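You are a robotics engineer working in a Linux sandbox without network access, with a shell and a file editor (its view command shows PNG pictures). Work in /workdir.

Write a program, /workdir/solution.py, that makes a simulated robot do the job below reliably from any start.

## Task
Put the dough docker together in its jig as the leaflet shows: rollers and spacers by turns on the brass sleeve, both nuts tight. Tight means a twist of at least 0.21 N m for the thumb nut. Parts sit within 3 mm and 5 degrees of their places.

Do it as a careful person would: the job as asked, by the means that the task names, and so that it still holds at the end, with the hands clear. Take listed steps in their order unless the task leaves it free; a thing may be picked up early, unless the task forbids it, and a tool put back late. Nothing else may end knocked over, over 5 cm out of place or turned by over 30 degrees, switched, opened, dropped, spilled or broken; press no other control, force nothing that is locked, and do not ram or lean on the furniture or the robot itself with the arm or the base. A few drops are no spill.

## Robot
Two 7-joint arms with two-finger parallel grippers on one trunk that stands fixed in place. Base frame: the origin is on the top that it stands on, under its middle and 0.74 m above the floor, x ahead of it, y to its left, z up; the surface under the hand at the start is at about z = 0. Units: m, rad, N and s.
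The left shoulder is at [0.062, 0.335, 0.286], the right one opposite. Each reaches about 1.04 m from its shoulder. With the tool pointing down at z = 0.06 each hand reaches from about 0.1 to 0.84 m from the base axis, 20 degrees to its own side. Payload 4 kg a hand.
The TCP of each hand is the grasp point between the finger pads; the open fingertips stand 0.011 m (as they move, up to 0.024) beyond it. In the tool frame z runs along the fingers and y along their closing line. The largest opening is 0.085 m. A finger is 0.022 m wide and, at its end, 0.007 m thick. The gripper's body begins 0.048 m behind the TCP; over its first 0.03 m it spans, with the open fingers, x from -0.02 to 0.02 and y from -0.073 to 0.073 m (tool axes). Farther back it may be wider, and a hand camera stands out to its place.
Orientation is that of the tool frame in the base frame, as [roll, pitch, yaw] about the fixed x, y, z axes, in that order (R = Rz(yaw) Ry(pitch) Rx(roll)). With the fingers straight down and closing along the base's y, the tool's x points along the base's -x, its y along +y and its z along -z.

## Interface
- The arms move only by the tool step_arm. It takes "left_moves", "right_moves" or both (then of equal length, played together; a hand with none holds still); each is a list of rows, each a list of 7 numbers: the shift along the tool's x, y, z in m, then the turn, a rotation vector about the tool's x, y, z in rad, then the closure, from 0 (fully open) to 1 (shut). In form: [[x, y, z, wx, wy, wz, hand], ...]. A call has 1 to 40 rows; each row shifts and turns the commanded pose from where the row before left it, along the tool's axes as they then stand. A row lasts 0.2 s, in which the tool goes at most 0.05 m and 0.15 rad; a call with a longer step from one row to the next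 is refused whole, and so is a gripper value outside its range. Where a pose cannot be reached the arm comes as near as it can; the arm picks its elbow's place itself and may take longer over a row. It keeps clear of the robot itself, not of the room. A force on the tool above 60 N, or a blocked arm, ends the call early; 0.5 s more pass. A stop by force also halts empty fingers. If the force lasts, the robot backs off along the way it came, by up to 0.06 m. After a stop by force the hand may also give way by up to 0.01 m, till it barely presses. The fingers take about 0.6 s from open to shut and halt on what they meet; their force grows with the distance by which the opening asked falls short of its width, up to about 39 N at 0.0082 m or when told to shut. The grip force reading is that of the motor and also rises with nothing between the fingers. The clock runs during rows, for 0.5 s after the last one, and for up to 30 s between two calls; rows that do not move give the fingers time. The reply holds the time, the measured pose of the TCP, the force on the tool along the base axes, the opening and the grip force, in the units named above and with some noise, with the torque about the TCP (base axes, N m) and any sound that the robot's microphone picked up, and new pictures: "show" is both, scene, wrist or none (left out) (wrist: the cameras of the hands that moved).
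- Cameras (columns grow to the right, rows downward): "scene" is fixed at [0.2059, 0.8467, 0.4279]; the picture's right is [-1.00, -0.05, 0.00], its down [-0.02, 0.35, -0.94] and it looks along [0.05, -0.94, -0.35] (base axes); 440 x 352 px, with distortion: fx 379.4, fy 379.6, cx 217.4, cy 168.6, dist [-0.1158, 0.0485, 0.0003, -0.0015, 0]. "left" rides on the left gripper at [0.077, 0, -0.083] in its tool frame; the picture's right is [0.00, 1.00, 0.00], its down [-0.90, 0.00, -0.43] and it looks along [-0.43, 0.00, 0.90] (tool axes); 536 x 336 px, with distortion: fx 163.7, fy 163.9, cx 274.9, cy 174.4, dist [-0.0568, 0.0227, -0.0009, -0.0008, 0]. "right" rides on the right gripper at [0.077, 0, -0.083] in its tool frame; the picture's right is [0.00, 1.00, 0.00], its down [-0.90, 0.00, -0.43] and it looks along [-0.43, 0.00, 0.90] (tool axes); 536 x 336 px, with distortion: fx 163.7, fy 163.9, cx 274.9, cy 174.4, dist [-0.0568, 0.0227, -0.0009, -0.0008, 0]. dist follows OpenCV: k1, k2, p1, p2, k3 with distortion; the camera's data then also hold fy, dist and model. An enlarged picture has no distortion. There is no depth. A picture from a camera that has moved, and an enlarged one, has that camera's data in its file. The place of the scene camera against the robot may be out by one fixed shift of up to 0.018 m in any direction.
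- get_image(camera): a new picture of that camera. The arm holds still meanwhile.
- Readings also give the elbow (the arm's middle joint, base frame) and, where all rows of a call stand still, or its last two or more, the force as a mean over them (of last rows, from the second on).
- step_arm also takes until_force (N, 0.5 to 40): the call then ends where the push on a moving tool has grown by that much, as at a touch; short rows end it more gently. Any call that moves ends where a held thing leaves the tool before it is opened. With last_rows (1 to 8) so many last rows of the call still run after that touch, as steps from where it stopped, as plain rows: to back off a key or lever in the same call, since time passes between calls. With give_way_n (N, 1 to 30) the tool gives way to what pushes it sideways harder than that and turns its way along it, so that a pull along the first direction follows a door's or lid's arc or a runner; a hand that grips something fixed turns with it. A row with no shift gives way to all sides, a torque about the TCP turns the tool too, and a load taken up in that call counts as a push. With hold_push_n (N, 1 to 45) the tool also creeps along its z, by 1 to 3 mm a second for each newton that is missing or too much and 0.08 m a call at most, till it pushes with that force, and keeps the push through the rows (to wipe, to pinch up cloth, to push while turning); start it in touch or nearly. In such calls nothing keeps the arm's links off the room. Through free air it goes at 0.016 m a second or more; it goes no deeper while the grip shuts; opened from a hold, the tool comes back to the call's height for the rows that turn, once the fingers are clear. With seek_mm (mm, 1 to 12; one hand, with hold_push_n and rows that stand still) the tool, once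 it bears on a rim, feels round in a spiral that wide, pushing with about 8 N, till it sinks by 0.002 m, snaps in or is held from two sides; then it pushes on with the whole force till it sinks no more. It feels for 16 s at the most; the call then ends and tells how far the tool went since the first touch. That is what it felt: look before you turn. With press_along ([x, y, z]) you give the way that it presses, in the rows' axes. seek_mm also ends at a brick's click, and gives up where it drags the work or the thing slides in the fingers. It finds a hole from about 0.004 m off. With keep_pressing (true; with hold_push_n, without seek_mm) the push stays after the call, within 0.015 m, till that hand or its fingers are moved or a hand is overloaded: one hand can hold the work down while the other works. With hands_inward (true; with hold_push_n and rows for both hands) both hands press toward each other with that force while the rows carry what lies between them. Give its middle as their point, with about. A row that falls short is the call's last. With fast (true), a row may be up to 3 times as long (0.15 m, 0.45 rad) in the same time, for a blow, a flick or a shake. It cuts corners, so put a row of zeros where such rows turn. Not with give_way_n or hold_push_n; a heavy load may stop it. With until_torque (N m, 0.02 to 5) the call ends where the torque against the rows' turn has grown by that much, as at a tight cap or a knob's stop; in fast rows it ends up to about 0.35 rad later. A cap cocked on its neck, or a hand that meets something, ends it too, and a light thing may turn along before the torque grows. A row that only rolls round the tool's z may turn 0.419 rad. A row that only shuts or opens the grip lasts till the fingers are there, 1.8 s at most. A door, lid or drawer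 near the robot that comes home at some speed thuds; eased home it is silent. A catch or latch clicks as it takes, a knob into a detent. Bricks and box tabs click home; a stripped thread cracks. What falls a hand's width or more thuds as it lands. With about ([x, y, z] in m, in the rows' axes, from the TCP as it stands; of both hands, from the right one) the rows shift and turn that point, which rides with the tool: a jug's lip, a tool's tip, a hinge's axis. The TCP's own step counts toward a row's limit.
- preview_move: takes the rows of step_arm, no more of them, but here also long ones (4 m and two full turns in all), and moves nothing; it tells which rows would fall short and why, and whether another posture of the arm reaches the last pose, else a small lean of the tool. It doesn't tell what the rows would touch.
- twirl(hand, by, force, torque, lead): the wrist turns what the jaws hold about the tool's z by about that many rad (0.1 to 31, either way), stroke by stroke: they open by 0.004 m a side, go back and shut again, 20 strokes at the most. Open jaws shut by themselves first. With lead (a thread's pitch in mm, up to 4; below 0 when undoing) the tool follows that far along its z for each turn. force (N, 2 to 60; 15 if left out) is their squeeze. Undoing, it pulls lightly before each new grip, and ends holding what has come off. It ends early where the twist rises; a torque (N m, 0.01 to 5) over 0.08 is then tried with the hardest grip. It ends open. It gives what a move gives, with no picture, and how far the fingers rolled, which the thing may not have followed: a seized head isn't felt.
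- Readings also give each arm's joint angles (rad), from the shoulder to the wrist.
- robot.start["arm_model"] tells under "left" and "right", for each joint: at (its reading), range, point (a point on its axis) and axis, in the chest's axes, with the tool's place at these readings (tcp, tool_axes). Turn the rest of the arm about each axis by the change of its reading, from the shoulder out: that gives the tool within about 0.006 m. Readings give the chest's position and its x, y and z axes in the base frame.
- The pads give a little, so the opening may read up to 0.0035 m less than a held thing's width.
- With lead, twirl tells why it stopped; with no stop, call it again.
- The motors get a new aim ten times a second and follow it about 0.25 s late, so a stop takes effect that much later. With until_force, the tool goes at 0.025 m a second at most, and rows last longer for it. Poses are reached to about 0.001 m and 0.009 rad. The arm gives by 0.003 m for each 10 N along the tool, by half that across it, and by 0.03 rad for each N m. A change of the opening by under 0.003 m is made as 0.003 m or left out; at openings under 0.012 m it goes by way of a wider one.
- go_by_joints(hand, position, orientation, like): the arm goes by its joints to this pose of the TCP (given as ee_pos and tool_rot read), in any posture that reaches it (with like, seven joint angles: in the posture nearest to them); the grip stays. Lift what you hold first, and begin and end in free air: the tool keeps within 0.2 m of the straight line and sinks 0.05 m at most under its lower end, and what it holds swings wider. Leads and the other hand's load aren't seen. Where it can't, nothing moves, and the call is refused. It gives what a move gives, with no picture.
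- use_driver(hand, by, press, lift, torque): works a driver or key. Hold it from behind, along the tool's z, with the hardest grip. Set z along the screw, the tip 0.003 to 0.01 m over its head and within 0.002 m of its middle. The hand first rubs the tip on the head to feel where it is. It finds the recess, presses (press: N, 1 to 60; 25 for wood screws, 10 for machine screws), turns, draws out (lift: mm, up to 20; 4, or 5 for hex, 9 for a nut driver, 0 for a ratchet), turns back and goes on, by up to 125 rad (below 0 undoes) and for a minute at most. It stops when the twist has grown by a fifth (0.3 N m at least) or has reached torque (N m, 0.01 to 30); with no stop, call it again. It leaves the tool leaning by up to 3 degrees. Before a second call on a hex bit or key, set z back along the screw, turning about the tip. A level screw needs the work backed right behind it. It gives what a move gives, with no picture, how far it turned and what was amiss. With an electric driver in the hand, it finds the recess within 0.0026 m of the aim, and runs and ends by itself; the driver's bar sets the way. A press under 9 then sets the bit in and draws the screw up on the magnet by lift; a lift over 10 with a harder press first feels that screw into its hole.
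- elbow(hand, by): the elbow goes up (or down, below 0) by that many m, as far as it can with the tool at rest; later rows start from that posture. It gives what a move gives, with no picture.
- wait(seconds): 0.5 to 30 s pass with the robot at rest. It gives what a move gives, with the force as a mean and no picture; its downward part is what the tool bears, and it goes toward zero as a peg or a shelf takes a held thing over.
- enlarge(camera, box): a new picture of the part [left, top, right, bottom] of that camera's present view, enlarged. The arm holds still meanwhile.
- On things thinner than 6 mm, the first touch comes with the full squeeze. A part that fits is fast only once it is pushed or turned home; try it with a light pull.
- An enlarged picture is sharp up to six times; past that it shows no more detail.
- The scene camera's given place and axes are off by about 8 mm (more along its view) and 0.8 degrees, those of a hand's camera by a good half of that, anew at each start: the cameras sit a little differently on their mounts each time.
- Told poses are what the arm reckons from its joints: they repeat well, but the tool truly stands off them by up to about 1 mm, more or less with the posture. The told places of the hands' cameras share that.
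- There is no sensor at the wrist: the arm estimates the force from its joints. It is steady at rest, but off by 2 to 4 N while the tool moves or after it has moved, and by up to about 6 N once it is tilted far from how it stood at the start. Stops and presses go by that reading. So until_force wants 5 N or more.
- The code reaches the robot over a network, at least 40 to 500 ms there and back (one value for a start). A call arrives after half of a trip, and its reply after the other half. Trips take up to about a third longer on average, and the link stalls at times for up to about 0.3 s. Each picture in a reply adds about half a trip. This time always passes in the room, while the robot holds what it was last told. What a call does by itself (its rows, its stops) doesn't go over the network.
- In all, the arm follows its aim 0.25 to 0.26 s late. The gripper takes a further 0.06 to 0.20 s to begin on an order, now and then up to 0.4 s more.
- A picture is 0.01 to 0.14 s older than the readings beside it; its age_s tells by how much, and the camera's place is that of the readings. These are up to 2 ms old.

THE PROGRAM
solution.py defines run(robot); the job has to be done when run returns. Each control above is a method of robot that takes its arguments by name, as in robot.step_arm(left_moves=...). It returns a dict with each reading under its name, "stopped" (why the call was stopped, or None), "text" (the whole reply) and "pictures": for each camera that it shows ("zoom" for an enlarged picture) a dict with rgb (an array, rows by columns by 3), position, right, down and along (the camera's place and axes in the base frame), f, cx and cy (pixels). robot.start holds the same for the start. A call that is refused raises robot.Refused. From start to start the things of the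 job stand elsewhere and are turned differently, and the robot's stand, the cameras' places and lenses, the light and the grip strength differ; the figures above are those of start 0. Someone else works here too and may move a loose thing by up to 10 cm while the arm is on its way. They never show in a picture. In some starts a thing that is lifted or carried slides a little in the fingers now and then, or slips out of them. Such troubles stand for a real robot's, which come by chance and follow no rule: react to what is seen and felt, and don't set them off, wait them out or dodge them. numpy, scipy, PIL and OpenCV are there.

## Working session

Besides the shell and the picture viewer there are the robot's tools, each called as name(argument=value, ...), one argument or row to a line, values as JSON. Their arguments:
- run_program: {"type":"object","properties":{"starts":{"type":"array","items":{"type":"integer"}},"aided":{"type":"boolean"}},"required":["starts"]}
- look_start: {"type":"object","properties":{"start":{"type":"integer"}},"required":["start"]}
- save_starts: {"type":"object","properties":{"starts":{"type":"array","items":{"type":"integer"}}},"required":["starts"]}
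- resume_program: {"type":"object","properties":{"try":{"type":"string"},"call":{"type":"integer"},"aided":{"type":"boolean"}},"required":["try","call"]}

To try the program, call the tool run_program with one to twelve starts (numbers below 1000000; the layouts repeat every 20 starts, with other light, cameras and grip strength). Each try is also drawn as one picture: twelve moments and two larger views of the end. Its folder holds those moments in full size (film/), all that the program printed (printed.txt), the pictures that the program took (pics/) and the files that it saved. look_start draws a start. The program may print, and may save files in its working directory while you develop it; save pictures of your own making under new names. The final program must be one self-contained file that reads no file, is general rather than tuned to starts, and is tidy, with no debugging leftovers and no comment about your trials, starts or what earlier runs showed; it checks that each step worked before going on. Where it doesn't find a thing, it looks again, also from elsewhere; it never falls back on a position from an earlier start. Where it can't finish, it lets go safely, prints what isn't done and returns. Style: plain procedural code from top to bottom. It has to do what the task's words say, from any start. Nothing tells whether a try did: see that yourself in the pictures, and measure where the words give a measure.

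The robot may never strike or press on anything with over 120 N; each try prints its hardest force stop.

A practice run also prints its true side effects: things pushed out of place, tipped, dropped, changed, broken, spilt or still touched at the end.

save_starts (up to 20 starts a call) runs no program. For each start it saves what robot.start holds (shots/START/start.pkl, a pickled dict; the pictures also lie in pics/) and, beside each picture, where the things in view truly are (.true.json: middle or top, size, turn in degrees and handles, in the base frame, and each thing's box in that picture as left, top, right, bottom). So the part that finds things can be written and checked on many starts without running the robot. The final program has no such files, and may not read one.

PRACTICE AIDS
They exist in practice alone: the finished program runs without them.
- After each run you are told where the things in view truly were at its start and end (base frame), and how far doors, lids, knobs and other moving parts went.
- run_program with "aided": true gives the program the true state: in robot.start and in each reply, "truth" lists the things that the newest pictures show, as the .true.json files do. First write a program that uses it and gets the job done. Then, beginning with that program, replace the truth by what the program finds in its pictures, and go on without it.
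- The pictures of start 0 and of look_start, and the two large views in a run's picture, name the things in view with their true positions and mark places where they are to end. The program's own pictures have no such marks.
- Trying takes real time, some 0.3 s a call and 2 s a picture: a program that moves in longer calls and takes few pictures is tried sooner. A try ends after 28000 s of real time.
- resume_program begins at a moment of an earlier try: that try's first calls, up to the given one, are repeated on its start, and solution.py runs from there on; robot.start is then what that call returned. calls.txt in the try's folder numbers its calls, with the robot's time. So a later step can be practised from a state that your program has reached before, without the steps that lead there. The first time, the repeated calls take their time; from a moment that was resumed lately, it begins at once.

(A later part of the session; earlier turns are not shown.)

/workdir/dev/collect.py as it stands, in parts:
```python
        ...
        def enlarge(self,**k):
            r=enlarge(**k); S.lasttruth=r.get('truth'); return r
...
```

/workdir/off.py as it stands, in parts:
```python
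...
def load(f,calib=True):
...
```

```bash
cd /workdir; cat src/5_plan.py src/6_look.py
```

```text
# ---------------------------------------------------------------- planning

def hand_hull(width):
    """Balls (x, y, z, radius) that cover the fingers, and balls that cover the rest of the hand."""
    tip, half = fingertip(width), width / 2
    fingers = [[x, s * (half + radius), tip - back, radius] for s in (1, -1) for x in (-0.0075, 0, 0.0075)
               for back, radius in ((0.0035, 0.0035), (0.012, 0.0045), (0.024, 0.006))]
    body = [[0, s * y, z, radius] for s in (1, -1) for y, z, radius in
            ((half + 0.012, tip - 0.043, 0.015), (0.04 + 0.3 * half, -0.052, 0.02), (0.045, -0.078, 0.024))]
    body += [[0, 0, -0.072, 0.024], [0, 0, -0.11, 0.042], [0, 0, -0.15, 0.045], [0, 0, -0.18, 0.065],
             [0, 0, -0.24, 0.05], [0, 0, -WRIST_TO_TCP, 0.055], [0.082, 0, -0.092, 0.028], [0.055, 0, -0.115, 0.028]]
    return np.array(fingers), np.array(body)


def gap(balls, pose, columns):
    """The least room between balls that ride with a pose and upright columns (x, y, top, radius)."""
    centres = pose[0] + balls[:, :3] @ pose[1].T
    room = centres[:, 2] - balls[:, 3]
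    if len(columns):
        beside = np.hypot(centres[:, :1] - columns[:, 0], centres[:, 1:2] - columns[:, 1]) - columns[:, 3]
        above = centres[:, 2:] - columns[:, 2]
        outside = np.hypot(np.maximum(beside, 0), np.maximum(above, 0)) + np.minimum(np.maximum(beside, above), 0)
        room = np.minimum(room, outside.min(1) - balls[:, 3])
    return room.min()


def robot_columns():
    """Columns for the arms' feet and the mast between them."""
    return np.array([[*S.arms[hand].shoulder[:2], 0.3, 0.05] for hand in HANDS] + [[-0.05, 0, 0.1, 0.055], [-0.05, 0, 0.8, 0.025]])


def tall_things(part=None, post=None):
    """Columns for all that stands in the way, but for the part to be taken or the post to be served."""
    columns = list(robot_columns())
    for x in (POST_X, -POST_X):
        if S.jig and x != post:
            columns.append([*on_jig(x, 0)[:2], POST_TOP + 0.003, 0.015])
            if x > 0 and S.stack_top > FRAME_TOP:
                columns.append([*on_jig(x, 0)[:2], S.stack_top, PIN_REACH])
    for other in S.parts:
        if other is not part and other.kind in TUBES and upright(other):
            columns.append([*other.p[:2], other.p[2] + SHAPES[other.kind].half, SHAPES[other.kind].radius + 0.004])
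    return np.vstack([columns, S.room])


def plan_way(hand, poses, width, columns, height=TRAVEL_HEIGHT, wrist_room=0.0):
    """A way from overhead through the poses, with the arm's postures and a cost; None if there is none."""
    columns = columns[np.hypot(*(columns[:, :2] - poses[0][0][:2]).T) < 0.45]
    top = overhead(hand, poses[0], height)
    for swivel in (0, 0.35, -0.35, 0.7, -0.7):
        bents = []
        for pose in poses[::-1] + [top]:
            bents.insert(0, posture(hand, pose, swivel))
            if bents[0] is None:
                break
        if bents[0] and abs(np.diff([bent.angles[4:] for bent in bents], axis=0)).max() < 1.3:
            break
    else:
        return None
    if abs(bents[-1].angles[6]) > S.arms[hand].limits[6, 1] - wrist_room:
        return None
    fingers, body = hand_hull(width)
    passed = poses + [(poses[0][0] + k * (top[0] - poses[0][0]), top[1]) for k in (0.25, 0.5, 1.0)]
    forearm = np.c_[np.linspace(bents[-1].wrist, bents[-1].elbow, 5), np.full(5, 0.05)]
    room = min([gap(body, pose, columns) for pose in passed] + [gap(forearm, (0 * Z, np.eye(3)), columns)])
    if room < 0.003 or min(gap(fingers, pose, columns) for pose in passed) < -0.0005:
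        return None
    cost = (abs(swivel) + 40 * max(0.0, 0.035 - room) + 0.25 * apart(bents[1].angles, joints(hand))
            + 20 * max(0.0, 0.28 - bents[-1].span, bents[-1].span - 0.70) + 2 * max(0.0, 0.45 - abs(bents[-1].angles[5]))
            + max(0.0, abs(bents[-1].angles[6]) - 2.4))
    return Record(hand=hand, top=top, poses=poses, angles=[bent.angles for bent in bents], cost=cost, width=width)


def was_refused(hand, R, refused):
    return any(way.hand == hand and np.linalg.norm(turn_between(way.top[1], R)) < 0.45 for way in refused)


def cheapest(ways):
    return min((way for way in ways if way), key=lambda way: way.cost, default=None)


def carrying(held, centre, yaw):
    """The tool's pose that stands the held part upright at this place."""
    R = rot(yaw * Z) @ held.R.T
    return centre - R @ held.p, R


def lowest_hold(held, step):
    """How low the part's middle can be brought on its post before the post's tip meets the palm."""
    return max(step.z, POST_TOP + 0.006 - (0.048 + held.p[2]))


def aside_pose(held, step, yaw):
    """The pose from which the camera sees both the held part and the post."""
    p, R = carrying(held, on_jig(step.x, POST_TOP + 0.018 + underside(held.kind)), yaw)
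    forward = unit(at_height(np.cross(R[:, 1], -Z), 0))
    return p - (0.032 * R[:, 1] if held.kind == "plate" else (0.018 + SHAPES[held.kind].width / 2) * forward), R


def plan_placing(hand, held, step, refused=()):
    """The best way to bring a held part onto its post."""
    period = {"plate": np.pi, "roller": PIN_STEP}.get(held.kind, np.pi / 8)
    columns, ways = tall_things(post=step.x), []
    for yaw in heading(S.jig.R[:, 0]) + step.turn + np.arange(0, 2 * np.pi - 0.01, period):
        poses = [aside_pose(held, step, yaw), carrying(held, on_jig(step.x, lowest_hold(held, step)), yaw)]
        if not was_refused(hand, poses[0][1], refused):
            way = plan_way(hand, poses, SHAPES[held.kind].width + 0.012, columns,
                           TRAVEL_HEIGHT + 0.04 * (held.kind in TUBES))
            if way:
                way.yaw = yaw
                ways.append(way)
    return cheapest(ways)


def plan_over_post(hand, x, heights, refused=(), wrist_room=0.0):
    """The best way for an empty hand to point straight down at a post, through these heights."""
    columns = tall_things(post=x)
    turns = [rot(yaw * Z) @ DOWN for yaw in heading(-tool(hand)[1][:, 0]) + np.arange(0, 2 * np.pi, np.pi / 8)]
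    return cheapest(plan_way(hand, [(on_jig(x, z), R) for z in heights], 0.05, columns, wrist_room=wrist_room)
                    for R in turns if not was_refused(hand, R, refused))


def plan_setting_down(hand, held, refused=()):
    """The best way to stand a held part on a bare spot of the top, from which it can be taken squarely."""
    columns, ways = tall_things(), []
    spots = [spot for spot in S.bare if apart(spot, S.jig.p) > 0.15 and all(apart(part.p[:2], spot[:2]) > 0.08 for part in S.parts)]
    for spot in sorted(spots, key=lambda spot: apart(spot, S.jig.p))[:30:2]:
        centre = spot + (underside(held.kind) + 0.0005) * Z
        square = cheapest(plan_way(hand, [(centre + 0.02 * Z, rot(yaw * Z) @ DOWN)], 0.045, columns) for yaw in (0, 2, 4))
        for yaw in np.arange(0, 2 * np.pi, np.pi / 4) if square else ():
            p, R = carrying(held, centre, yaw)
            way = not was_refused(hand, R, refused) and plan_way(hand, [(p + HOVER * Z, R), (p, R)], 0.045, columns)
            if way:
                way.cost += square.cost
                way.centre, way.yaw = centre, yaw
                ways.append(way)
    return cheapest(ways)


def hold(kind, lean, depth, over):
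    """The part's pose in the tool's axes for a grasp that leans by this angle about the closing line.

    The fingers' farthest corners are depth below the part's top, and over beyond its axis.
    """
    shape = SHAPES[kind]
    R = rot(-lean * Y) @ DOWN
    sideways = -R[:, 0] * (np.sign(lean) or 1.0)
    tip = (R[:, 2] * (shape.half - depth + HALF_PAD * abs(np.sin(lean)))
           + sideways * (over - HALF_PAD * abs(np.cos(lean))))
    return thing(kind, fingertip(shape.width) * Z - tip, R)


def holds(part):
    """The ways to hold a part, each with a cost, the squarest first."""
    shape = SHAPES[part.kind]
    if abs(part.R[2, 2]) > 0.5:
        leans = (0, 6, -6) if part.kind == "roller" else (0, 10, -10, 20, -20, 30, 40)
        depth = min(shape.depth, part.p[2] + shape.half - 0.0015) if upright(part) else shape.depth
        return [(0.05 * abs(lean) + 0.3 * (lean < 0), hold(part.kind, np.radians(lean), depth,
                 HALF_PAD + 0.009 * abs(np.sin(np.radians(lean))))) for lean in leans]
    depths = (0.035, 0.05, 0.06) if part.kind in TUBES else (shape.depth,)
    return [(0.03 * abs(lean + 50) + 10 * depth, hold(part.kind, np.radians(lean), depth, min(0.010, shape.radius - 0.0015)))
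            for lean in (-50, -40, -60, -30, -70) for depth in depths]


def stances(part):
    """The part's axes for each direction from which the fingers may close on it."""
    if part.kind == "plate":
        return [part.R @ rot(turn * Z) for turn in (0, np.pi)]
    if part.kind == "roller":
        return [part.R @ rot((k + 0.5) * PIN_STEP * Z) for k in range(12)]
    ends = (1, -1) if abs(part.R[2, 2]) <= 0.5 and part.kind != "nut" else (1,)
    axes = []
    for axis in [end * part.R[:, 2] for end in ends]:
        level = unit(np.cross(Z, axis) + 1e-9 * Y)
        axes += [np.c_[np.cross(level, axis), level, axis] @ rot(k * np.pi / 12 * Z) for k in range(24)]
    return axes


def plan_grasp(part, step, refused):
    """The best way to take a part, with a hand and a hold that can also bring it to its place."""
    columns, best = tall_things(part=part), None
    width = SHAPES[part.kind].width + 0.014
    for (extra, held), hand in product(holds(part), S.calibrated):
        extra += 0.8 * (hand != S.busy)
        if best and extra > best.cost:
            continue
        ways = []
        for axes in stances(part):
            R = axes @ held.R.T
            p = part.p - R @ held.p
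            if R[2, 2] < -0.4 and abs(R[2, 1]) < 0.45 and not was_refused(hand, R, refused):
                way = plan_way(hand, [(p + HOVER * Z, R), (p, R)], width, columns)
                if way:
                    way.cost += extra + 3 * abs(R[2, 1]) + 300 * max(0.0, 0.001 - gap(hand_hull(width)[0], (p, R), part.clutter))
                    way.held = thing(part.kind, held.p, held.R @ rot((part.kind == "roller") * PIN_STEP / 2 * Z))
                    ways.append(way)
        way = cheapest(ways)
        if way and (best is None or way.cost < best.cost) and plan_placing(hand, way.held, step):
            best = way
    return best
# ---------------------------------------------------------------- looking round

def go_above(point, forward, height):
    """Brings a camera high above a point, as near as an arm can; returns the way, or None.

    The way's second pose lies a little to the side, for a stereo picture.
    """
    columns, ways = tall_things(), []
    places = [point] + [point + reach * bearing(k * np.pi / 3) for reach in (0.1, 0.2) for k in range(6)]
    for hand, place, turn in product(S.calibrated or HANDS, places, np.arange(-np.pi, np.pi, np.pi / 4)):
        p, R = overhead(hand, (place, rot((heading(forward) + turn) * Z) @ DOWN), height)
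        inward = np.sign((0.4 - apart(p[:2], S.arms[hand].shoulder[:2])) * (p - S.arms[hand].shoulder) @ R[:, 1])
        way = plan_way(hand, [(p, R), (p + 0.05 * (inward or 1) * R[:, 1], R)], WIDEST, columns, height)
        if way:
            way.cost += abs(wrapped(turn, np.pi)) + 0.3 * abs(turn) + 15 * apart(p[:2], point[:2]) + (hand != S.busy)
            ways.append(way)
    for way in sorted(ways, key=lambda way: way.cost)[:16:3]:
        if go_high(way):
            open_wide(way.hand)
            return way
    return None


def open_wide(hand):
    if S.asked[hand] < WIDEST:
        set_fingers(hand, WIDEST)


def look_down(hand, point):
    """An enlarged picture of the top round a point."""
    return look(hand, at_height(point, 0), 0.17)


def find_jig():
    """Finds the jig, and by the blue board on its right which way round it stands."""
    for x, y in ((0.36, 0.1), (0.36, 0.45), (0.36, -0.3), (0.6, 0.0), (0.2, 0.0), (0.2, 0.7), (0.2, -0.7)):
        way = go_above(np.array([x, y, 0.0]), X, 0.40)
        if way is None:
            continue
        wide = look(way.hand)
        masks = colour_masks(wide)
        for pixel in patches(wide, masks["jig"], 0.012, 0.032) + patches(wide, masks["jig"] | masks["plate"], 0.012, 0.032):
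            middle = at_height(on_level(wide, pixel, 0.01), 0)
            view = look(way.hand, middle, 0.13)
            jig = recognise(view, "jig", project(view, middle), 0.018, 0.003, height=0.0)
            middle, yaw = on_level(view, project(view, jig.p), 0.0), heading(jig.R[:, 0])
            field = middle + grid(0.01, 0.12 * bearing(yaw), 0.12 * bearing(yaw + np.pi / 2))
            blue = [within(wide, masks["board"], field - 0.25 * bearing(yaw + turn)).sum() for turn in (0, np.pi)]
            if jig.score > 0.45 and max(blue) > 60 + 3 * min(blue):
                S.jig = thing("jig", middle, rot((yaw + np.pi * np.argmax(blue)) * Z))
                return
    raise Stuck("the jig and the parts board are not to be seen")


def vantages(along, across):
    """Points round the jig, in a winding order."""
    points = [S.jig.p + S.jig.R @ [x, y, 0] for k, x in enumerate(along) for y in across[::(-1) ** k]]
    return points if apart(points[0], tool(S.busy)[0]) < apart(points[-1], tool(S.busy)[0]) else points[::-1]


def survey():
    """Finds the jig, the tall things about it and the loose parts, and calibrates the cameras."""
    find_jig()
    tiles, pairs = [], []
    for point in vantages((0.3, 0.0, -0.3), (-0.13, 0.13)):
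        way = go_above(point, -S.jig.R[:, 1], 0.36)
        if way:
            tiles.append(look_down(way.hand, point))
            first = look(way.hand)
            if move(way.hand, way.poses[1:]):
                pairs.append((first, look(way.hand)))
    if not pairs:
        raise Stuck("the top cannot be looked over")
    map_room(pairs)
    for hand in sorted(HANDS, key=lambda hand: hand != S.busy):
        calibrate(hand, 0.0) or calibrate(hand, 0.4)
    if not S.calibrated:
        raise Stuck("neither hand camera could be calibrated on the jig")
    map_room(pairs)
    for view in tiles:
        note_parts(view, SHAPES)


def calibrate(hand, twist):
    """Looks at the jig from several sides, to learn where it is and how the camera sits on this hand."""
    columns, square, leaning = tall_things(), [], []
    for yaw in np.arange(0, 2 * np.pi, np.pi / 8):
        R = rot(yaw * Z) @ DOWN
        square.append(plan_way(hand, [(on_jig(0, 0.215) - 0.04 * R[:, 0], R)], WIDEST, columns))
        leaning.append(plan_way(hand, [(on_jig(0, 0.2) - 0.02 * R[:, 0], R @ rot(0.45 * Y))], WIDEST, columns))
    square, leaning = list(filter(None, square)), list(filter(None, leaning))
    if len(square) < 6 or not leaning:
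        return False
    middle = np.clip(np.median([way.angles[1][6] for way in square]), -1.0, 1.0) + twist
    picks, views = [(square, middle - 1.5), (square, middle), (leaning, middle), (square, middle + 1.5)], []
    for ways, angle in picks if joints(hand)[6] < middle else picks[::-1]:
        for way in sorted(ways, key=lambda way: abs(way.angles[1][6] - angle) + 0.3 * way.cost)[:3]:
            if go_high(way) and go_low(way):
                views.append(look(hand, [on_jig(x, z) for x in (-0.075, 0.075) for z in (0, 0.1)], 0.045))
                break
    return len(views) >= 3 and fit_mount(hand, views)


def fit_mount(hand, views):
    """Fits the jig's place and the camera's seat together; tells whether they explain the pictures."""
    S.mount_error[hand] = np.zeros(6)
    seen = [thing("jig", S.jig.p, S.jig.R) for _ in views]
    for view, jig in zip(views, seen):
        search(view, jig, 0.003, [0.03 * X, 0.03 * Y], np.outer([-0.06, -0.03, 0, 0.03, 0.06], Z))
    slopes = np.vstack([np.c_[np.eye(2), -view.R[:2, :2]] for view in views])
    guess = np.linalg.lstsq(slopes, np.concatenate([jig.p[:2] for jig in seen]), rcond=None)[0]
    S.mount_error[hand][:2] = guess[2:]
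    jig = thing("jig", at_height(guess, 0), max(seen, key=lambda jig: jig.score).R)
    fit(views, jig, [0.01, 0.01, 0.0003, 1e-6, 1e-6, 0.05], np.repeat([0.007, 0.005, 0.003, 0.002, 0.001], 4),
        mount_doubt=[0.005, 0.005, 0.012, 0.01, 0.01, 0.01])
    if jig.score > 0.6:
        S.jig = S.calibrated[hand] = jig
    return jig.score > 0.6


def find(kind):
    """A loose part of this kind; if none is known, it is sought where it went missing and then all round."""
    places = S.missed + vantages((0.2, -0.2), (-0.05, 0.2)) + vantages((0.45, 0.15, -0.15, -0.45), (-0.2, 0.05, 0.3))
    S.missed = []
    while all(part.kind != kind for part in S.parts):
        if not places:
            raise Stuck(f"no loose {kind} is to be seen within reach")
        point = places.pop(0)
        way = go_above(point, -S.jig.R[:, 1], TRAVEL_HEIGHT)
        if way:
            note_parts(look_down(way.hand, point), S.wanted)
    return min((part for part in S.parts if part.kind == kind), key=lambda part: (part.score < 0.68, apart(part.p, S.jig.p)))


def ends_of(part):
    reach = POST_X * part.R[:, 0] if part.kind == "plate" else SHAPES[part.kind].half * part.R[:, 2]
    return [part.p + reach, part.p - reach]


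def examine(hand, part):
    """Looks at a part from close by and from higher up; updates its pose and tells whether it is there."""
    near = look(hand, ends_of(part), 0.045)
    move(hand, [overhead(hand, S.aim[hand], S.aim[hand][0][2] + HOVER)])
    far = look(hand, ends_of(part), 0.06)
    seen = recognise(near, part.kind, project(near, part.p), 0.015, 0.0015)
    search(far, seen, 0.001, [0.025 * unit(seen.p - eye(near)[0])])
    fit([near, far], seen, [0.005, 0.005, 0.005, 0.1, 0.1, 0.1])
    if abs(seen.R[2, 2]) > np.cos(0.13):
        seen.R = swing(seen.R[:, 2], Z) @ seen.R
        fit([near, far], seen, [0.005, 0.005, 0.005, 1e-6, 1e-6, 0.1])
        rest = seen.p[2] - underside(seen.kind)
        support = min((0.0, BOARD_TOP, PLATE_REST), key=lambda level: abs(level - rest))
        if abs(support - rest) < 0.0025:
            seen.p = on_level(near, project(near, seen.p), support + underside(seen.kind))
            fit([near, far], seen, [0.002, 0.002, 1e-6, 1e-6, 1e-6, 0.05], (0.0008, 0.0006))
    masks = colour_masks(far)
    if seen.score < 0.42 or tint(far, masks["empty"], seen) > 0.7:
        return False
    around = at_height(seen.p, 0.004) + grid(0.004, 0.06 * X, 0.06 * Y)
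    strange = ~masks["empty"] & (cv2.dilate(cover(far, seen).astype(np.uint8), np.ones((13, 13))) == 0)
    strange = cv2.morphologyEx(strange.astype(np.uint8), cv2.MORPH_OPEN, np.ones((7, 7)))
    tops = np.where(within(far, strange, around), 0.02, np.where(within(far, masks["board"], around), BOARD_TOP, 0))
    seen.clutter = np.c_[around[:, :2], tops, np.full(len(tops), 0.002)][tops > 0]
    vars(part).update(vars(seen))
    return True


def in_base(held, pose):
    return thing(held.kind, pose[0] + pose[1] @ held.p, pose[1] @ held.R)


def measure_in_hand(hand):
    """Looks at the held part, which may have slid, and updates its pose in the fingers."""
    held = S.held[hand]
    view = look(hand, ends_of(in_base(held, tool(hand))), 0.012 + min(SHAPES[held.kind].width / 2, 0.022))
    p, R = view.tool
    stay, slid = in_base(held, view.tool), in_base(held, view.tool)
    search(view, stay, 0.0005, [0.002 * R[:, 0], 0.002 * R[:, 2]])
    fit([view], stay, [0.002, 0.0005, 0.001, 0.004, 0.01, 0.01], axes=R)
    search(view, slid, 0.001, [0.012 * R[:, 0], 0.012 * R[:, 2]], np.outer(np.arange(-0.5, 0.51, 0.05), R[:, 1]))
    fit([view], slid, [0.004, 0.0005, 0.004, 0.01, 0.1, 0.01], axes=R)
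    seen = slid if slid.score > stay.score + 0.06 else stay
    S.held[hand] = thing(held.kind, R.T @ (seen.p - p), R.T @ seen.R)
    S.held[hand].score = seen.score


def find_posts(hand, xs):
    """Looks at the tips of these posts and shifts the jig to where they are, for the frame has some play."""
    shifts = []
    for x in xs:
        post = thing("post", on_jig(x, POST_TOP))
        view = look(hand, post.p, 0.012)
        search(view, post, 0.0004, [0.003 * X, 0.003 * Y])
        fit([view], post, [0.001, 0.001, 1e-6, 1e-6, 1e-6, 1e-6], (0.0008, 0.0006, 0.0005))
        if post.score > 0.5:
            shifts.append(post.p - on_jig(x, POST_TOP))
    if shifts:
        S.jig.p = S.jig.p + at_height(np.mean(shifts, axis=0), 0)


def height_on_post(hand, step):
    """How far above its place the step's part is seen on its post; None if it is not seen there."""
    refused = []
    for _ in range(3):
        way = go(lambda others: plan_over_post(hand, step.x, [0.185], refused + others))
        if way is None:
            break
        part = thing(step.kind, on_jig(step.x, step.z), rot(step.turn * Z) @ S.jig.R)
        view = look(hand, ends_of(part) + [on_jig(step.x, POST_TOP)], 0.035)
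        rise_to = min(0.025, (POST_TOP + 0.008 - step.z) / 2 + 0.002)
        part.p = part.p + (rise_to - 0.004) * Z
        turns = np.outer(np.arange(-3, 3) * PIN_STEP / 6 if step.kind == "roller" else [0], Z)
        search(view, part, 0.0007, [0.0007 * X, 0.0007 * Y, rise_to * Z], turns)
        fit([view], part, [0.0005, 0.0005, 0.002, 1e-6, 1e-6, 0.03], (0.001, 0.0008, 0.0006))
        if part.score > 0.4:
            return part.p[2] - step.z
        refused.append(way)
    return None
```

```bash
cd /workdir; cat src/7_job.py dev/log.py
```

```text
# ---------------------------------------------------------------- the job

def begin(robot):
    vars(S).clear()
    S.robot, S.now = robot, dict(robot.start)
    S.arms = {hand: read_arm(hand) for hand in HANDS}
    S.aim = {hand: tool(hand) for hand in HANDS}
    S.asked = {hand: WIDEST for hand in HANDS}
    S.mount, S.mount_error = {}, {hand: np.zeros(6) for hand in HANDS}
    for hand in HANDS:
        (p, R), picture = tool(hand), robot.start["pictures"][hand]
        S.mount[hand] = R.T @ (picture["position"] - p), R.T @ camera_axes(picture)
    S.busy, S.held, S.calibrated, S.wood = None, {}, {}, {}
    S.jig, S.room, S.stack_top = None, np.zeros((0, 4)), FRAME_TOP
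    S.parts, S.bare, S.missed, S.wanted = [], [], [], set(SHAPES)


def leaflet():
    """The steps: the part, where along the frame and how high its middle ends, and how it is turned."""
    steps = [("sleeve", POST_X, (FRAME_TOP + SLEEVE_TOP) / 2, 0.0)]
    for k in range(9):
        steps.append(("spacer" if k % 2 else "roller", POST_X, FRAME_TOP + 0.01 * k + 0.005, (k % 4 == 2) * PIN_STEP / 2))
    steps += [("grip", -POST_X, (FRAME_TOP + SLEEVE_TOP) / 2, 0.0), ("plate", 0.0, (SLEEVE_TOP + PLATE_TOP) / 2, 0.0)]
    steps += [("nut", x, PLATE_TOP + underside("nut"), 0.0) for x in (POST_X, -POST_X)]
    return [Record(kind=kind, x=x, z=z, turn=turn) for kind, x, z, turn in steps]


def forget(part):
    S.parts = [other for other in S.parts if other is not part]


def grasp(way, part):
    """Goes down from above the part and grips it; tells whether it is in the fingers."""
    hand, (p, R) = way.hand, way.poses[1]
    set_fingers(hand, way.width)
    guarded = 0.035 if part.kind in TUBES and upright(part) else 0.02
    move(hand, [(p + guarded * Z, R)]) and move(hand, [(p, R)], until_force=6)
    if apart(tool(hand)[0], p) < 0.0025:
        set_fingers(hand, 0.0)
        S.held[hand] = way.held
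        if not lost(hand):
            move(hand, [(p + 0.025 * Z, R)], step=0.01)
            return True
        del S.held[hand]
        set_fingers(hand, way.width)
    move(hand, way.poses[:1])
    open_wide(hand)
    return False


def take(step):
    """Finds the step's part, looks at it from close by and grips it; returns the hand that holds it, or None."""
    part, refused = find(step.kind), []
    glanced, examined, looks = False, None, 0
    while len(refused) < 8:
        way = plan_grasp(part, step, refused)
        if way is None:
            break
        hand, near = way.hand, way.hand == S.busy and close_by(way)
        if not (near or go_high(way)):
            refused.append(way)
            continue
        if examined != hand or not near and looks < 3:
            examined = None
            open_wide(hand)
        if not glanced:
            glanced = True
            note_parts(look_down(hand, part.p), S.wanted)
            if all(other is not part for other in S.parts):
                break
        elif not go_low(way):
            refused.append(way)
        elif examined is None:
            examined, looks = hand, looks + 1
            if looks > 8 or not examine(hand, part):
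                break
        elif grasp(way, part):
            forget(part)
            return hand
        else:
            examined = None
            refused.append(way)
    forget(part)
    S.missed = [at_height(part.p, 0)]
    return None


def let_go(hand):
    """Opens the fingers a little and lifts them clear."""
    set_fingers(hand, SHAPES[S.held.pop(hand).kind].width + 0.012)
    move(hand, [overhead(hand, S.aim[hand], S.aim[hand][0][2] + 0.045)], step=0.02)


def lower_onto_post(hand, step):
    """Brings the held part down over its post; tells whether it went on."""
    below = underside(step.kind)
    for _ in range(4):
        way = go(lambda refused: plan_placing(hand, S.held[hand], step, refused))
        if way is None or lost(hand):
            return False
        measure_in_hand(hand)
        find_posts(hand, (POST_X, -POST_X) if step.kind == "plate" else (step.x,))
        held = S.held[hand]
        clear = carrying(held, on_jig(step.x, POST_TOP + 0.018 + below), way.yaw)
        if not move(hand, [clear], step=0.015):
            continue
        lowest = lowest_hold(held, step) - 0.0005
        move(hand, [carrying(held, on_jig(step.x, lowest), way.yaw)], step=0.02, until_force=8)
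        bottom = in_base(held, tool(hand)).p[2] - below
        if lost(hand) or bottom < {"nut": POST_TOP - 0.003, "plate": SLEEVE_TOP + 0.003}.get(step.kind, SLEEVE_TOP - 0.007):
            return True
        move(hand, [clear], step=0.015)
    return False


def set_down(hand):
    """Stands the held part on a bare spot, to take it afresh."""
    way = go(lambda refused: plan_setting_down(hand, S.held[hand], refused))
    if way and not lost(hand):
        measure_in_hand(hand)
        p, R = carrying(S.held[hand], way.centre, way.yaw)
        move(hand, [(p + 0.015 * Z, R)]) and move(hand, [(p - 0.002 * Z, R)], until_force=5)
    S.missed = [at_height(tool(hand)[0], 0)]
    let_go(hand)


def press_down(hand, step):
    """Pushes a part that hangs on its post down with the fingertips."""
    width = 2 * SHAPES[step.kind].bore + 0.003
    lowest = max(step.z + SHAPES[step.kind].half + fingertip(width), POST_TOP - 0.042)
    way = go(lambda refused: plan_over_post(hand, step.x, [0.2, lowest], refused))
    if way:
        set_fingers(hand, width)
        move(hand, way.poses[1:], step=0.02, until_force=12)
        move(hand, way.poses[:1])
        open_wide(hand)


def twist_stroke(hand, pose):
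    """Turns the nut on with the hardest grip, until the fingers ride over its knurl; returns the twist reached."""
    def turned(angle):
        move(hand, [(pose[0], pose[1] @ rot(angle * Z))])
        return S.now[hand + "_moment"][2]

    angles = np.linspace(-0.45, 0.45, 19)
    set_fingers(hand, 0.042)
    turned(angles[0])
    idle = np.mean([turned(angle) for angle in angles[2::2]])
    turned(angles[0])
    set_fingers(hand, 0.0)
    twists = [0.0, 0.0]
    for angle in angles[1:]:
        twists.append(turned(angle) - idle)
        if np.mean(twists[-2:]) > TOO_TIGHT:
            break
    set_fingers(hand, 0.042)
    return np.convolve(twists, np.ones(3) / 3).max()


def screw_on(hand, step, above):
    """Runs the nut that sits on its post down the thread and tightens it; tells whether it is tight."""
    home = step.z + SHAPES["nut"].half - SHAPES["nut"].depth + fingertip(SHAPES["nut"].width)
    way = go(lambda refused: plan_over_post(hand, step.x, [0.185, home + above, home], refused, wrist_room=2.0))
    if way is None:
        return False
    set_fingers(hand, 0.042)
    move(hand, way.poses[1:2], until_force=6)
    for _ in range(8):
        reply = call("twirl", hand=hand, by=12.0, force=15, torque=SNUG, lead=THREAD_PITCH_MM)
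        if reply["stopped"] or tool(hand)[0][2] < home - 0.003:
            break
    S.aim[hand], twists = tool(hand), []
    if "twist" in (reply["stopped"] or ""):
        pose = at_height(way.poses[2][0], max(home, tool(hand)[0][2])), way.poses[2][1]
        while len(twists) < 2 or len(twists) < 5 and twists[-1] < TIGHT:
            twists.append(twist_stroke(hand, pose))
    set_fingers(hand, 0.045)
    move(hand, [shifted(hand, 0.04 * Z)])
    return max(twists, default=0.0) > TIGHT


def put_on(step):
    """Fetches the step's part and puts it on its post; returns the hand and how far above its place the part is."""
    for _ in range(10):
        hand = take(step)
        if hand is None:
            continue
        if not lower_onto_post(hand, step) and not lost(hand):
            set_down(hand)
            continue
        S.missed = [at_height(tool(hand)[0], 0)]
        let_go(hand)
        above = height_on_post(hand, step)
        if above is not None:
            S.missed = []
            return hand, above
    raise Stuck(f"the {step.kind} could not be brought to its post")


def do_step(step):
    hand, above = put_on(step)
    for _ in range(3):
        if step.kind == "nut":
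            done = screw_on(hand, step, above)
        elif above > 0.004:
            done = press_down(hand, step) or True
        else:
            return
        above = height_on_post(hand, step)
        if above is None:
            break
        if done and above < 0.004:
            return
    raise Stuck(f"the {step.kind} did not go home")


def run(robot):
    begin(robot)
    steps = leaflet()
    try:
        survey()
        while steps:
            S.wanted = {step.kind for step in steps}
            S.parts = [part for part in S.parts if part.kind in S.wanted]
            do_step(steps[0])
            if steps[0].kind in ("roller", "spacer"):
                S.stack_top = steps[0].z + SHAPES[steps[0].kind].half
            steps.pop(0)
    except (Stuck, robot.Refused) as trouble:
        print(f"Stopped: {trouble}. Not done: {', '.join(step.kind for step in steps)}.")
    for hand in HANDS:
        rise(hand)
import pickle, time as _time
_LOG=open('log.txt','w')
def say(*a): print(round(S.now['clock']),*a,file=_LOG,flush=True)
def mm(v): return np.round(np.asarray(v)*1e3,1).tolist()
def plain(v): return {k:x for k,x in vars(v).items() if k not in('tone','tensors')}
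def overlay(name,v,things):
    im=v.rgb[:,:,::-1].copy()
    for t in things:
        for u in project(v,outline(v,t)[0]):
            if abs(u).max()<2000: cv2.circle(im,tuple(np.round(u*16).astype(int).tolist()),12,(0,0,255),-1,cv2.LINE_AA,4)
    cv2.imwrite(f"o_{S.now['clock']:06.1f}_{name}.jpg",im)
def wrap(name,after,before=None):
    f=globals()[name]
    def g(*a,**k):
        b=before(*a,**k) if before else None
        r=f(*a,**k); after(r,b,*a,**k); return r
    globals()[name]=g
FITS=[]; DUMP=dict(pairs=None,tiles=[],calib=[],examine=[],hand=[],post=[])
def _f(r,b,views,part,*a,**k): FITS.append((views,part)); del FITS[:-40]
wrap('fit',_f)
def _call(r,b,control,**k):
    extra=[l for l in r['text'].split('\n') if l and not l.startswith(('left','right','chest','clock','stopped','fingers rolled','strokes'))]
    if (r['stopped'] and 'as much as was asked' not in r['stopped']) or extra or control=='twirl': say('   !',control,r['stopped'],extra,mm(tool(S.busy or 'left')[0]),r.get('fingers rolled',''))
wrap('call',_call)
wrap('find_jig',lambda r,b: say('jig',mm(S.jig.p),round(np.degrees(heading(S.jig.R[:,0]))),round(FITS[-1][1].score,2)))
def _room(r,b,pairs): say('room',len(S.room)); DUMP['pairs']=[[plain(v) for v in p] for p in pairs]
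wrap('map_room',_room)
def _fm(r,b,hand,views): DUMP['calib'].append([plain(v) for v in views]); say('calib',hand,mm(FITS[-1][1].p),np.round(S.mount_error[hand]*[1e3,1e3,1e3,57.3,57.3,57.3],2).tolist(),round(FITS[-1][1].score,2))
wrap('fit_mount',_fm)
def _np(r,b,view,kinds):
    DUMP['tiles'].append(plain(view))
    if S.surveyed:
        new=[(p.kind,mm(p.p),round(p.score,2)) for p in S.parts if all(p is not o for o in b)]; gone=[(p.kind,mm(p.p)) for p in b if all(p is not o for o in S.parts)]
        if new or gone: say('  noted new',new,'gone',gone); overlay('note',view,S.parts)
wrap('note_parts',_np,lambda *a: list(S.parts))
def _sv(r,b): S.surveyed=True; DUMP['ntiles']=len(DUMP['tiles']); say('parts',*[f"{p.kind}{np.round(p.p*1e3).astype(int).tolist()}{'' if upright(p) else 'T'}:{p.score:.2f}" for p in sorted(S.parts,key=lambda p:p.kind)],'bare',len(S.bare))
wrap('survey',_sv,lambda: setattr(S,'surveyed',False))
def _ex(r,b,hand,part):
    views,seen=FITS[-1]; DUMP['examine'].append(([plain(v) for v in views],part.kind,b,seen.p,seen.R))
    say('examine',hand,part.kind,r,mm(seen.p),'moved',mm(seen.p-b),'tilt',round(np.degrees(np.arccos(min(1,abs(seen.R[2,2]))))),round(seen.score,2),'clutter',len(seen.clutter)); overlay('ex',views[0],[seen])
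wrap('examine',_ex,lambda hand,part: part.p.copy())
wrap('grasp',lambda r,b,way,part: say('  grasp',r,'lean',round(np.degrees(np.arccos(min(1,-way.poses[1][1][2,2])))),'cost',round(way.cost,2),'w',opening(way.hand),S.now[way.hand+'_grip_force']))
def _mh(r,h0,hand):
    h=S.held[hand]; v=FITS[-1][0][0]; DUMP['hand'].append((plain(v),h0.kind,h0.p,h0.R))
    say('  in hand',mm(h.p-h0.p),np.round(np.degrees(h0.R@turn_between(h0.R,h.R)),1).tolist(),'stay/slid',round(FITS[-2][1].score,2),round(FITS[-1][1].score,2),'w',opening(hand)); overlay('hand',v,[in_base(h,v.tool)])
wrap('measure_in_hand',_mh,lambda hand: S.held[hand])
wrap('find_posts',lambda r,b,hand,xs: say('  post',mm(S.jig.p-b)[:2],[round(f[1].score,2) for f in FITS[-len(xs):]]),lambda *a: S.jig.p.copy())
wrap('lower_onto_post',lambda r,b,hand,step: say('  lowered',r,'LOST' if lost(hand) else '',mm(in_base(S.held[hand],tool(hand)).p[2]-underside(step.kind)),S.now[hand+'_wrist_force'],bool(S.now['stopped'])))
def _hp(r,b,hand,step):
    v,p=FITS[-1]; DUMP['post'].append((plain(v[0]),vars(step),S.jig.p,S.jig.R)); say('  on post',step.kind,r and mm(r),round(p.score,2)); overlay('on',v[0],[p])
wrap('height_on_post',_hp)
wrap('twist_stroke',lambda r,b,*a: say('  twist',round(r,2)))
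wrap('screw_on',lambda r,b,*a: say('  screwed',r))
wrap('set_down',lambda r,b,*a: say('  SET DOWN'))
wrap('press_down',lambda r,b,*a: say('  PRESSED'))
wrap('take',lambda r,b,step: r or say('  TAKE FAILED',step.kind))
wrap('plan_grasp',lambda r,b,part,step,refused: (r is None or refused) and say('  plan',part.kind,mm(part.p),r and r.hand,'refused',len(refused)))
_run=run
def run(robot):
    t0=_time.process_time()
    try: _run(robot)
    finally:
        say('cpu',round(_time.process_time()-t0))
        DUMP.update(mount=S.mount,err=S.mount_error,jigs={h:(j.p,j.R) for h,j in S.calibrated.items()},arms={h:vars(a) for h,a in S.arms.items()},room=S.room)
        pickle.dump(DUMP,open('dump.pkl','wb'))
```

```bash
cd /workdir; ls runs/016_start41 | head -20; ls runs/016_start41 | wc -l; sed -n '676,700p;842,862p' runs/016_start41/calls.txt | cut -c1-260; tail -25 runs/016_start41/log.txt | cut -c1-300
```

```text
calls.txt
dump.pkl
film
film.png
log.txt
o_0128.8_ex.jpg
o_0144.8_hand.jpg
o_0156.2_on.jpg
o_0166.6_ex.jpg
o_0181.8_hand.jpg
o_0194.5_on.jpg
o_0213.2_ex.jpg
o_0228.8_hand.jpg
o_0241.8_on.jpg
o_0252.8_ex.jpg
o_0268.9_hand.jpg
o_0281.9_on.jpg
o_0295.7_ex.jpg
o_0314.4_hand.jpg
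o_0328.6_on.jpg
74
676 877.4 s enlarge
677 877.6 s preview_move
678 878.5 s step_arm
679 879.7 s step_arm
680 881.8 s step_arm
681 932.6 s twirl
682 992.6 s twirl
683 1053.7 s twirl
684 1072.2 s twirl
685 1073.3 s step_arm
686 1077.1 s step_arm
687 1077.8 s step_arm
688 1078.6 s step_arm
689 1079.4 s step_arm
690 1080.1 s step_arm
691 1080.9 s step_arm
692 1081.7 s step_arm
693 1082.4 s step_arm
694 1083.2 s step_arm
695 1083.9 s step_arm
696 1084.7 s step_arm
697 1086.2 s step_arm
698 1087.0 s step_arm
699 1087.7 s step_arm
700 1088.5 s step_arm
842 1204.6 s step_arm
843 1205.4 s step_arm
844 1207.3 s step_arm
845 1208.5 s step_arm
846 1209.3 s step_arm
847 1210.0 s step_arm
848 1212.0 s go_by_joints
849 1213.4 s step_arm
850 1219.5 s go_by_joints
851 1219.6 s preview_move
852 1221.3 s step_arm
853 1221.4 s enlarge
854 1221.5 s preview_move
855 1223.8 s step_arm
856 1223.9 s enlarge
857 1224.0 s preview_move
858 1226.4 s step_arm
859 1226.4 s enlarge
860 1228.2 s step_arm
854 examine right nut True [160.1, -127.7, 9.0] moved [1.1, -1.5, -3.6] tilt 0 0.8 clutter 0
863   grasp True lean 10 cost 1.04 w 0.03 29.8
870   in hand [-0.6, 0.1, 0.3] [0.0, 0.2, -0.0] stay/slid 0.66 0.66 w 0.03
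870   post [0.8, 0.4] [0.72]
873   lowered True  121.6 [0.9, 1.1, 2.4] True
877   on post nut 7.0 0.7
933    ! twirl None [] [360.0, -54.3, 147.4] 12.008
993    ! twirl None [] [360.0, -55.5, 144.8] 12.008
1054    ! twirl None [] [360.5, -55.9, 142.8] 12.008
1072    ! twirl the twist at the wrist rose to the torque asked for [] [360.2, -56.1, 143.1] 2.094
1102   twist 0.2
1128   twist 0.0
1154   twist 0.12
1181   twist 0.0
1207   twist 0.07
1209   screwed False
1212    ! go_by_joints stopped (right hand): the force on the tool passed its limit at 62 N (the readings are from after the stop); the commanded pose is now the measured one ['stops so far: 1, the hardest at 62 N'] [325.3, -85.9, 155.6] 
1213    ! step_arm None ['stops so far: 1, the hardest at 62 N'] [325.4, -86.5, 247.8] 
1220    ! go_by_joints None ['stops so far: 1, the hardest at 62 N'] [360.8, -54.7, 330.1] 
1221    ! step_arm None ['stops so far: 1, the hardest at 62 N'] [360.5, -54.7, 185.3] 
1224    ! step_arm None ['stops so far: 1, the hardest at 62 N'] [360.6, -54.7, 185.6] 
1226    ! step_arm None ['stops so far: 1, the hardest at 62 N'] [360.8, -54.6, 185.3] 
1226   on post nut None 0.03
1228    ! step_arm None ['stops so far: 1, the hardest at 62 N'] [360.3, -54.6, 330.2] 
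1228 cpu 33
```

```bash
cd /workdir; ls runs; for r in runs/011* runs/012*; do echo == $r; head -c 3500 $r/printed.txt; echo; done; python3 -c "
import pickle; s=pickle.load(open('shots/0/start.pkl','rb')); print(s['arm_model']['right']['range'])"
```

```text
002_start1
003_start14
004_start1
005_start1
006_start0
008_start10
008_start13
008_start5
009_start1
010_start1
011_start1
012_start1
013_start44
013_start45
013_start54
013_start55
014_start54
015_start43
015_start44
015_start45
015_start46
015_start47
015_start50
015_start53
015_start55
015_start57
016_start41
== runs/011_start1
wait 770.5 [0.3594, -0.1653, 0.1427] j7 -0.895 F [-0.4, 0.5, 0.3] M [-0.1, -0.09, 0.17] 0.042 0.1 None []
shut 772.3 [0.3599, -0.1651, 0.1428] j7 -0.895 F [-0.7, 0.0, 0.6] M [-0.06, -0.19, 0.22] 0.0275 41.1 None []
turn0 773.8 [0.3596, -0.1651, 0.1428] j7 -0.899 F [-1.8, 0.5, -0.3] M [-0.05, -0.19, 0.29] 0.0275 40.8 None []
turn1 775.2 [0.3595, -0.165, 0.1428] j7 -0.904 F [-2.2, 0.3, 0.4] M [-0.04, -0.24, 0.35] 0.0275 40.4 None []
turn2 776.7 [0.3594, -0.165, 0.1428] j7 -0.916 F [-1.6, 1.0, -0.1] M [-0.1, -0.25, 0.39] 0.0275 40.7 None []
turn3 778.1 [0.3594, -0.165, 0.1428] j7 -0.92 F [-0.9, 1.0, -0.3] M [-0.13, -0.24, 0.44] 0.0275 40.6 None []
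turn4 779.6 [0.3594, -0.165, 0.1428] j7 -0.93 F [-1.3, 1.3, 0.2] M [-0.19, -0.27, 0.42] 0.0275 40.4 None []
turn5 781.0 [0.3593, -0.1649, 0.1428] j7 -0.941 F [-0.7, 0.9, -0.6] M [-0.11, -0.18, 0.44] 0.0275 40.8 None []
turn6 782.5 [0.3593, -0.1649, 0.1428] j7 -0.951 F [-0.6, 0.8, 0.0] M [-0.12, -0.13, 0.43] 0.0275 40.8 None []
turn7 783.9 [0.3593, -0.1649, 0.1428] j7 -0.955 F [-0.5, 1.0, -0.6] M [-0.04, -0.18, 0.31] 0.0275 41.3 None []
turn8 785.3 [0.3593, -0.1649, 0.1428] j7 -0.963 F [-0.8, 0.8, -0.2] M [-0.13, -0.16, 0.48] 0.0275 40.8 None []
turn9 786.8 [0.3593, -0.1649, 0.1428] j7 -0.972 F [-0.9, 0.5, 0.5] M [-0.15, -0.16, 0.43] 0.0275 41.0 None []
turn10 788.2 [0.3593, -0.1649, 0.1428] j7 -0.983 F [-0.9, 0.8, -0.5] M [-0.06, -0.23, 0.4] 0.0275 40.8 None []
turn11 789.7 [0.3593, -0.1648, 0.1428] j7 -0.99 F [-0.5, 1.1, -0.4] M [-0.18, -0.12, 0.48] 0.0275 41.1 None []
turn12 791.1 [0.3593, -0.1648, 0.1428] j7 -0.998 F [-0.8, 0.4, 0.1] M [-0.05, -0.13, 0.43] 0.0275 41.1 None []
turn13 792.6 [0.3593, -0.1648, 0.1428] j7 -1.007 F [-0.6, 0.4, 0.7] M [-0.15, -0.1, 0.5] 0.0279 40.5 None []
turn14 794.0 [0.3592, -0.1648, 0.1428] j7 -1.016 F [-0.5, 0.2, 0.6] M [-0.14, -0.09, 0.52] 0.0279 40.3 None []
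turn15 795.5 [0.3592, -0.1648, 0.1428] j7 -1.023 F [-0.6, 0.6, -0.3] M [-0.04, -0.18, 0.39] 0.0279 41.0 None []
turn16 796.9 [0.3595, -0.1647, 0.1427] j7 -1.031 F [-2.2, -1.0, -0.7] M [-0.17, -0.09, 0.46] 0.0279 41.3 None []
turn17 798.4 [0.3593, -0.1647, 0.1427] j7 -1.042 F [-1.2, -0.7, 0.2] M [-0.12, 0.1, 0.42] 0.0279 40.7 None []
turn18 799.8 [0.3593, -0.1647, 0.1427] j7 -1.051 F [-0.4, -0.6, -0.8] M [0.11, -0.15, 0.44] 0.0279 40.3 None []
turn19 801.2 [0.3593, -0.1647, 0.1427] j7 -1.059 F [-0.2, -0.3, -0.7] M [0.08, -0.17, 0.44] 0.0279 40.1 None []
turn20 802.7 [0.3593, -0.1647, 0.1427] j7 -1.066 F [0.0, -0.4, -0.8] M [0.05, -0.17, 0.57] 0.0279 40.8 None []
turn21 804.1 [0.3593, -0.1647, 0.1427] j7 -1.077 F [-0.5, -0.7, 0.5] M [0.04, -0.13, 0.48] 0.0279 40.7 None []
turn22 805.6 [0.3593, -0.1647, 0.1427] j7 -1.084 F [0.0, -0.2, 0.4] M [0.06, -0.17, 0.49] 0.0279 41.4 None []
turn23 807.0 [0.3593, -0.1647, 0.1427] j7 -1.089 F [0.0, -0.1, 0.3] M [-0.08, -0.12, 0.58] 0.0279 40.8 None []
back0 808.5 [0.3593, -0.1647, 0.1427] j7 -1.091 F [-0.3, 0.1, 0.4] M [0.02, -0.13, 0.12] 0.0279 40.6 None []
back1 809.9 [0.3594, -0.1648, 0.1427] j7 -1.079 F [-1.0, 0.0, 1.0] M [0.05, -0.18, -0.05] 0.0279 40.7 None []
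back2 811.4 [0.3595, -0.1647, 0.1427] j7 -1.066 F [-0.6, -0.1, 1.6] M [0.05, -0.14, -0.06] 0.0275 41.0 None []
back3 812.8 [0.3597, -0.1646, 0.1427] j7 -1.056 F [-0.3, 0.9, 1.2] M [-0.09, -0.18, -0.07] 0.0275 40.6 None []
back4 814.3 [0.36, -0.1646, 0.1427] j7 -1.045 F [-0.1, 1.3, 1.2] M [-0.17, -0.19, -0.08] 0.0275 40.6 None []
back5 815.7 [0.3599, -0.1644, 0.1429] j7 -1.031 F [-0.4, 0.3, 1.6] M [-0.02, -0.1
== runs/012_start1
free1 j7 -0.937 Mz 0.03 w 0.042   [145.0, 70.0]
free1 j7 -0.981 Mz 0.13 w 0.042   [145.0, 70.0]
free1 j7 -1.026 Mz 0.09 w 0.042   [145.0, 70.0]
free-1 j7 -0.983 Mz 0.18 w 0.042   [145.0, 70.0]
free-1 j7 -0.942 Mz 0.14 w 0.042   [145.0, 70.0]
free-1 j7 -0.901 Mz 0.25 w 0.042   [145.0, 70.0]
free1 j7 -0.939 Mz 0.21 w 0.042   [145.0, 70.0]
free1 j7 -0.986 Mz 0.17 w 0.042   [145.0, 70.0]
free1 j7 -1.028 Mz 0.09 w 0.042   [145.0, 70.0]
shut j7 -1.026 Mz 0.11 w 0.0288   [145.0, 69.0]
turn0 j7 -1.07 Mz 0.28 w 0.0288   [144.0, 67.0]
turn1 j7 -1.122 Mz 0.24 w 0.0288   [144.0, 63.0]
turn2 j7 -1.175 Mz 0.41 w 0.0288   [144.0, 60.0]
turn3 j7 -1.215 Mz 0.48 w 0.0292   [144.0, 57.0]
turn4 j7 -1.265 Mz 0.44 w 0.0292   [144.0, 56.0]
turn5 j7 -1.323 Mz 0.36 w 0.0296   [143.0, 56.0]
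turn6 j7 -1.374 Mz 0.33 w 0.03   [143.0, 55.0]
turn7 j7 -1.429 Mz 0.24 w 0.03   [143.0, 55.0]
turn8 j7 -1.475 Mz 0.24 w 0.03   [144.0, 55.0]
turn9 j7 -1.531 Mz 0.25 w 0.03   [144.0, 55.0]
turn10 j7 -1.562 Mz 0.18 w 0.0296   [143.0, 55.0]
turn11 j7 -1.611 Mz 0.2 w 0.0292   [144.0, 55.0]
turn12 j7 -1.662 Mz 0.13 w 0.0288   [144.0, 55.0]
turn13 j7 -1.716 Mz -0.06 w 0.0279   [144.0, 56.0]
turn14 j7 -1.754 Mz 0.28 w 0.0275   [143.0, 55.0]
turn15 j7 -1.801 Mz 0.49 w 0.0279   [144.0, 54.0]
turn16 j7 -1.847 Mz 0.5 w 0.0283   [143.0, 52.0]
turn17 j7 -1.895 Mz 0.49 w 0.0288   [143.0, 51.0]
turn18 j7 -1.941 Mz 0.33 w 0.0292   [143.0, 51.0]
turn19 j7 -1.988 Mz 0.44 w 0.0292   [143.0, 50.0]
turn20 j7 -2.035 Mz 0.51 w 0.0296   [143.0, 50.0]
turn21 j7 -2.089 Mz 0.33 w 0.03   [143.0, 50.0]
turn22 j7 -2.133 Mz 0.25 w 0.03   [143.0, 50.0]
turn23 j7 -2.18 Mz 0.29 w 0.03   [143.0, 50.0]
turn24 j7 -2.227 Mz 0.25 w 0.0296   [143.0, 50.0]
turn25 j7 -2.279 Mz 0.1 w 0.0296   [143.0, 50.0]
turn26 j7 -2.325 Mz 0.12 w 0.0292   [143.0, 50.0]
turn27 j7 -2.368 Mz 0.1 w 0.0288   [143.0, 50.0]
turn28 j7 -2.423 Mz 0.13 w 0.0279   [144.0, 50.0]
turn29 j7 -2.461 Mz 0.38 w 0.0275   [143.0, 49.0]
turn30 j7 -2.501 Mz 0.58 w 0.0279   [143.0, 49.0]
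turn31 j7 -2.552 Mz 0.47 w 0.0288   [143.0, 48.0]
turn32 j7 -2.583 Mz 0.42 w 0.0292   [143.0, 48.0]
turn33 j7 -2.632 Mz 0.47 w 0.0296   [143.0, 47.0]

[[-3.05433, 3.05433], [-2.19911, 2.19911], [-3.05433, 3.05433], [0.03491, 2.53073], [-3.05433, 3.05433], [-2.04204, 2.04204], [-3.05433, 3.05433]]
```

```bash
cd /workdir; cat > solution.py <<'E'
import numpy as np
H='right'
def show(tag,r,full=False):
    print(tag,round(r['clock'],1),r[H+'_ee_pos'],'yaw',r[H+'_tool_rot'][2],'j7',r[H+'_joint angles'][6],'Mz',r[H+'_moment'][2],'w',r[H+'_gripper_width'],r[H+'_grip_force'],r['stopped'],[l for l in r['text'].split('\n') if l and not l.startswith(('left','right','chest','clock','stopped'))])
def nut(robot):
    r=robot.enlarge(camera=H,box=[200,130,340,240])
    t=r.get('truth')
    print('   nut',[t_ for t_ in (t if isinstance(t,list) else t.items()) if 'nut' in str(t_)[:60]][:2])
def run(robot):
    print(list(robot.start)); show('start',robot.start); nut(robot)
    r=robot.wait(seconds=0.5); show('wait',r)
    r=robot.wait(seconds=3); show('wait3',r)
    r=robot.wait(seconds=3); show('wait3',r)
    r=robot.wait(seconds=3); show('wait3',r)
    for tq in (0.45,0.6):
        r=robot.twirl(hand=H,by=1.5,force=15,torque=tq,lead=1.25); show('twirl%.2f'%tq,r); nut(robot)
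E
```

```text
(no output)
```

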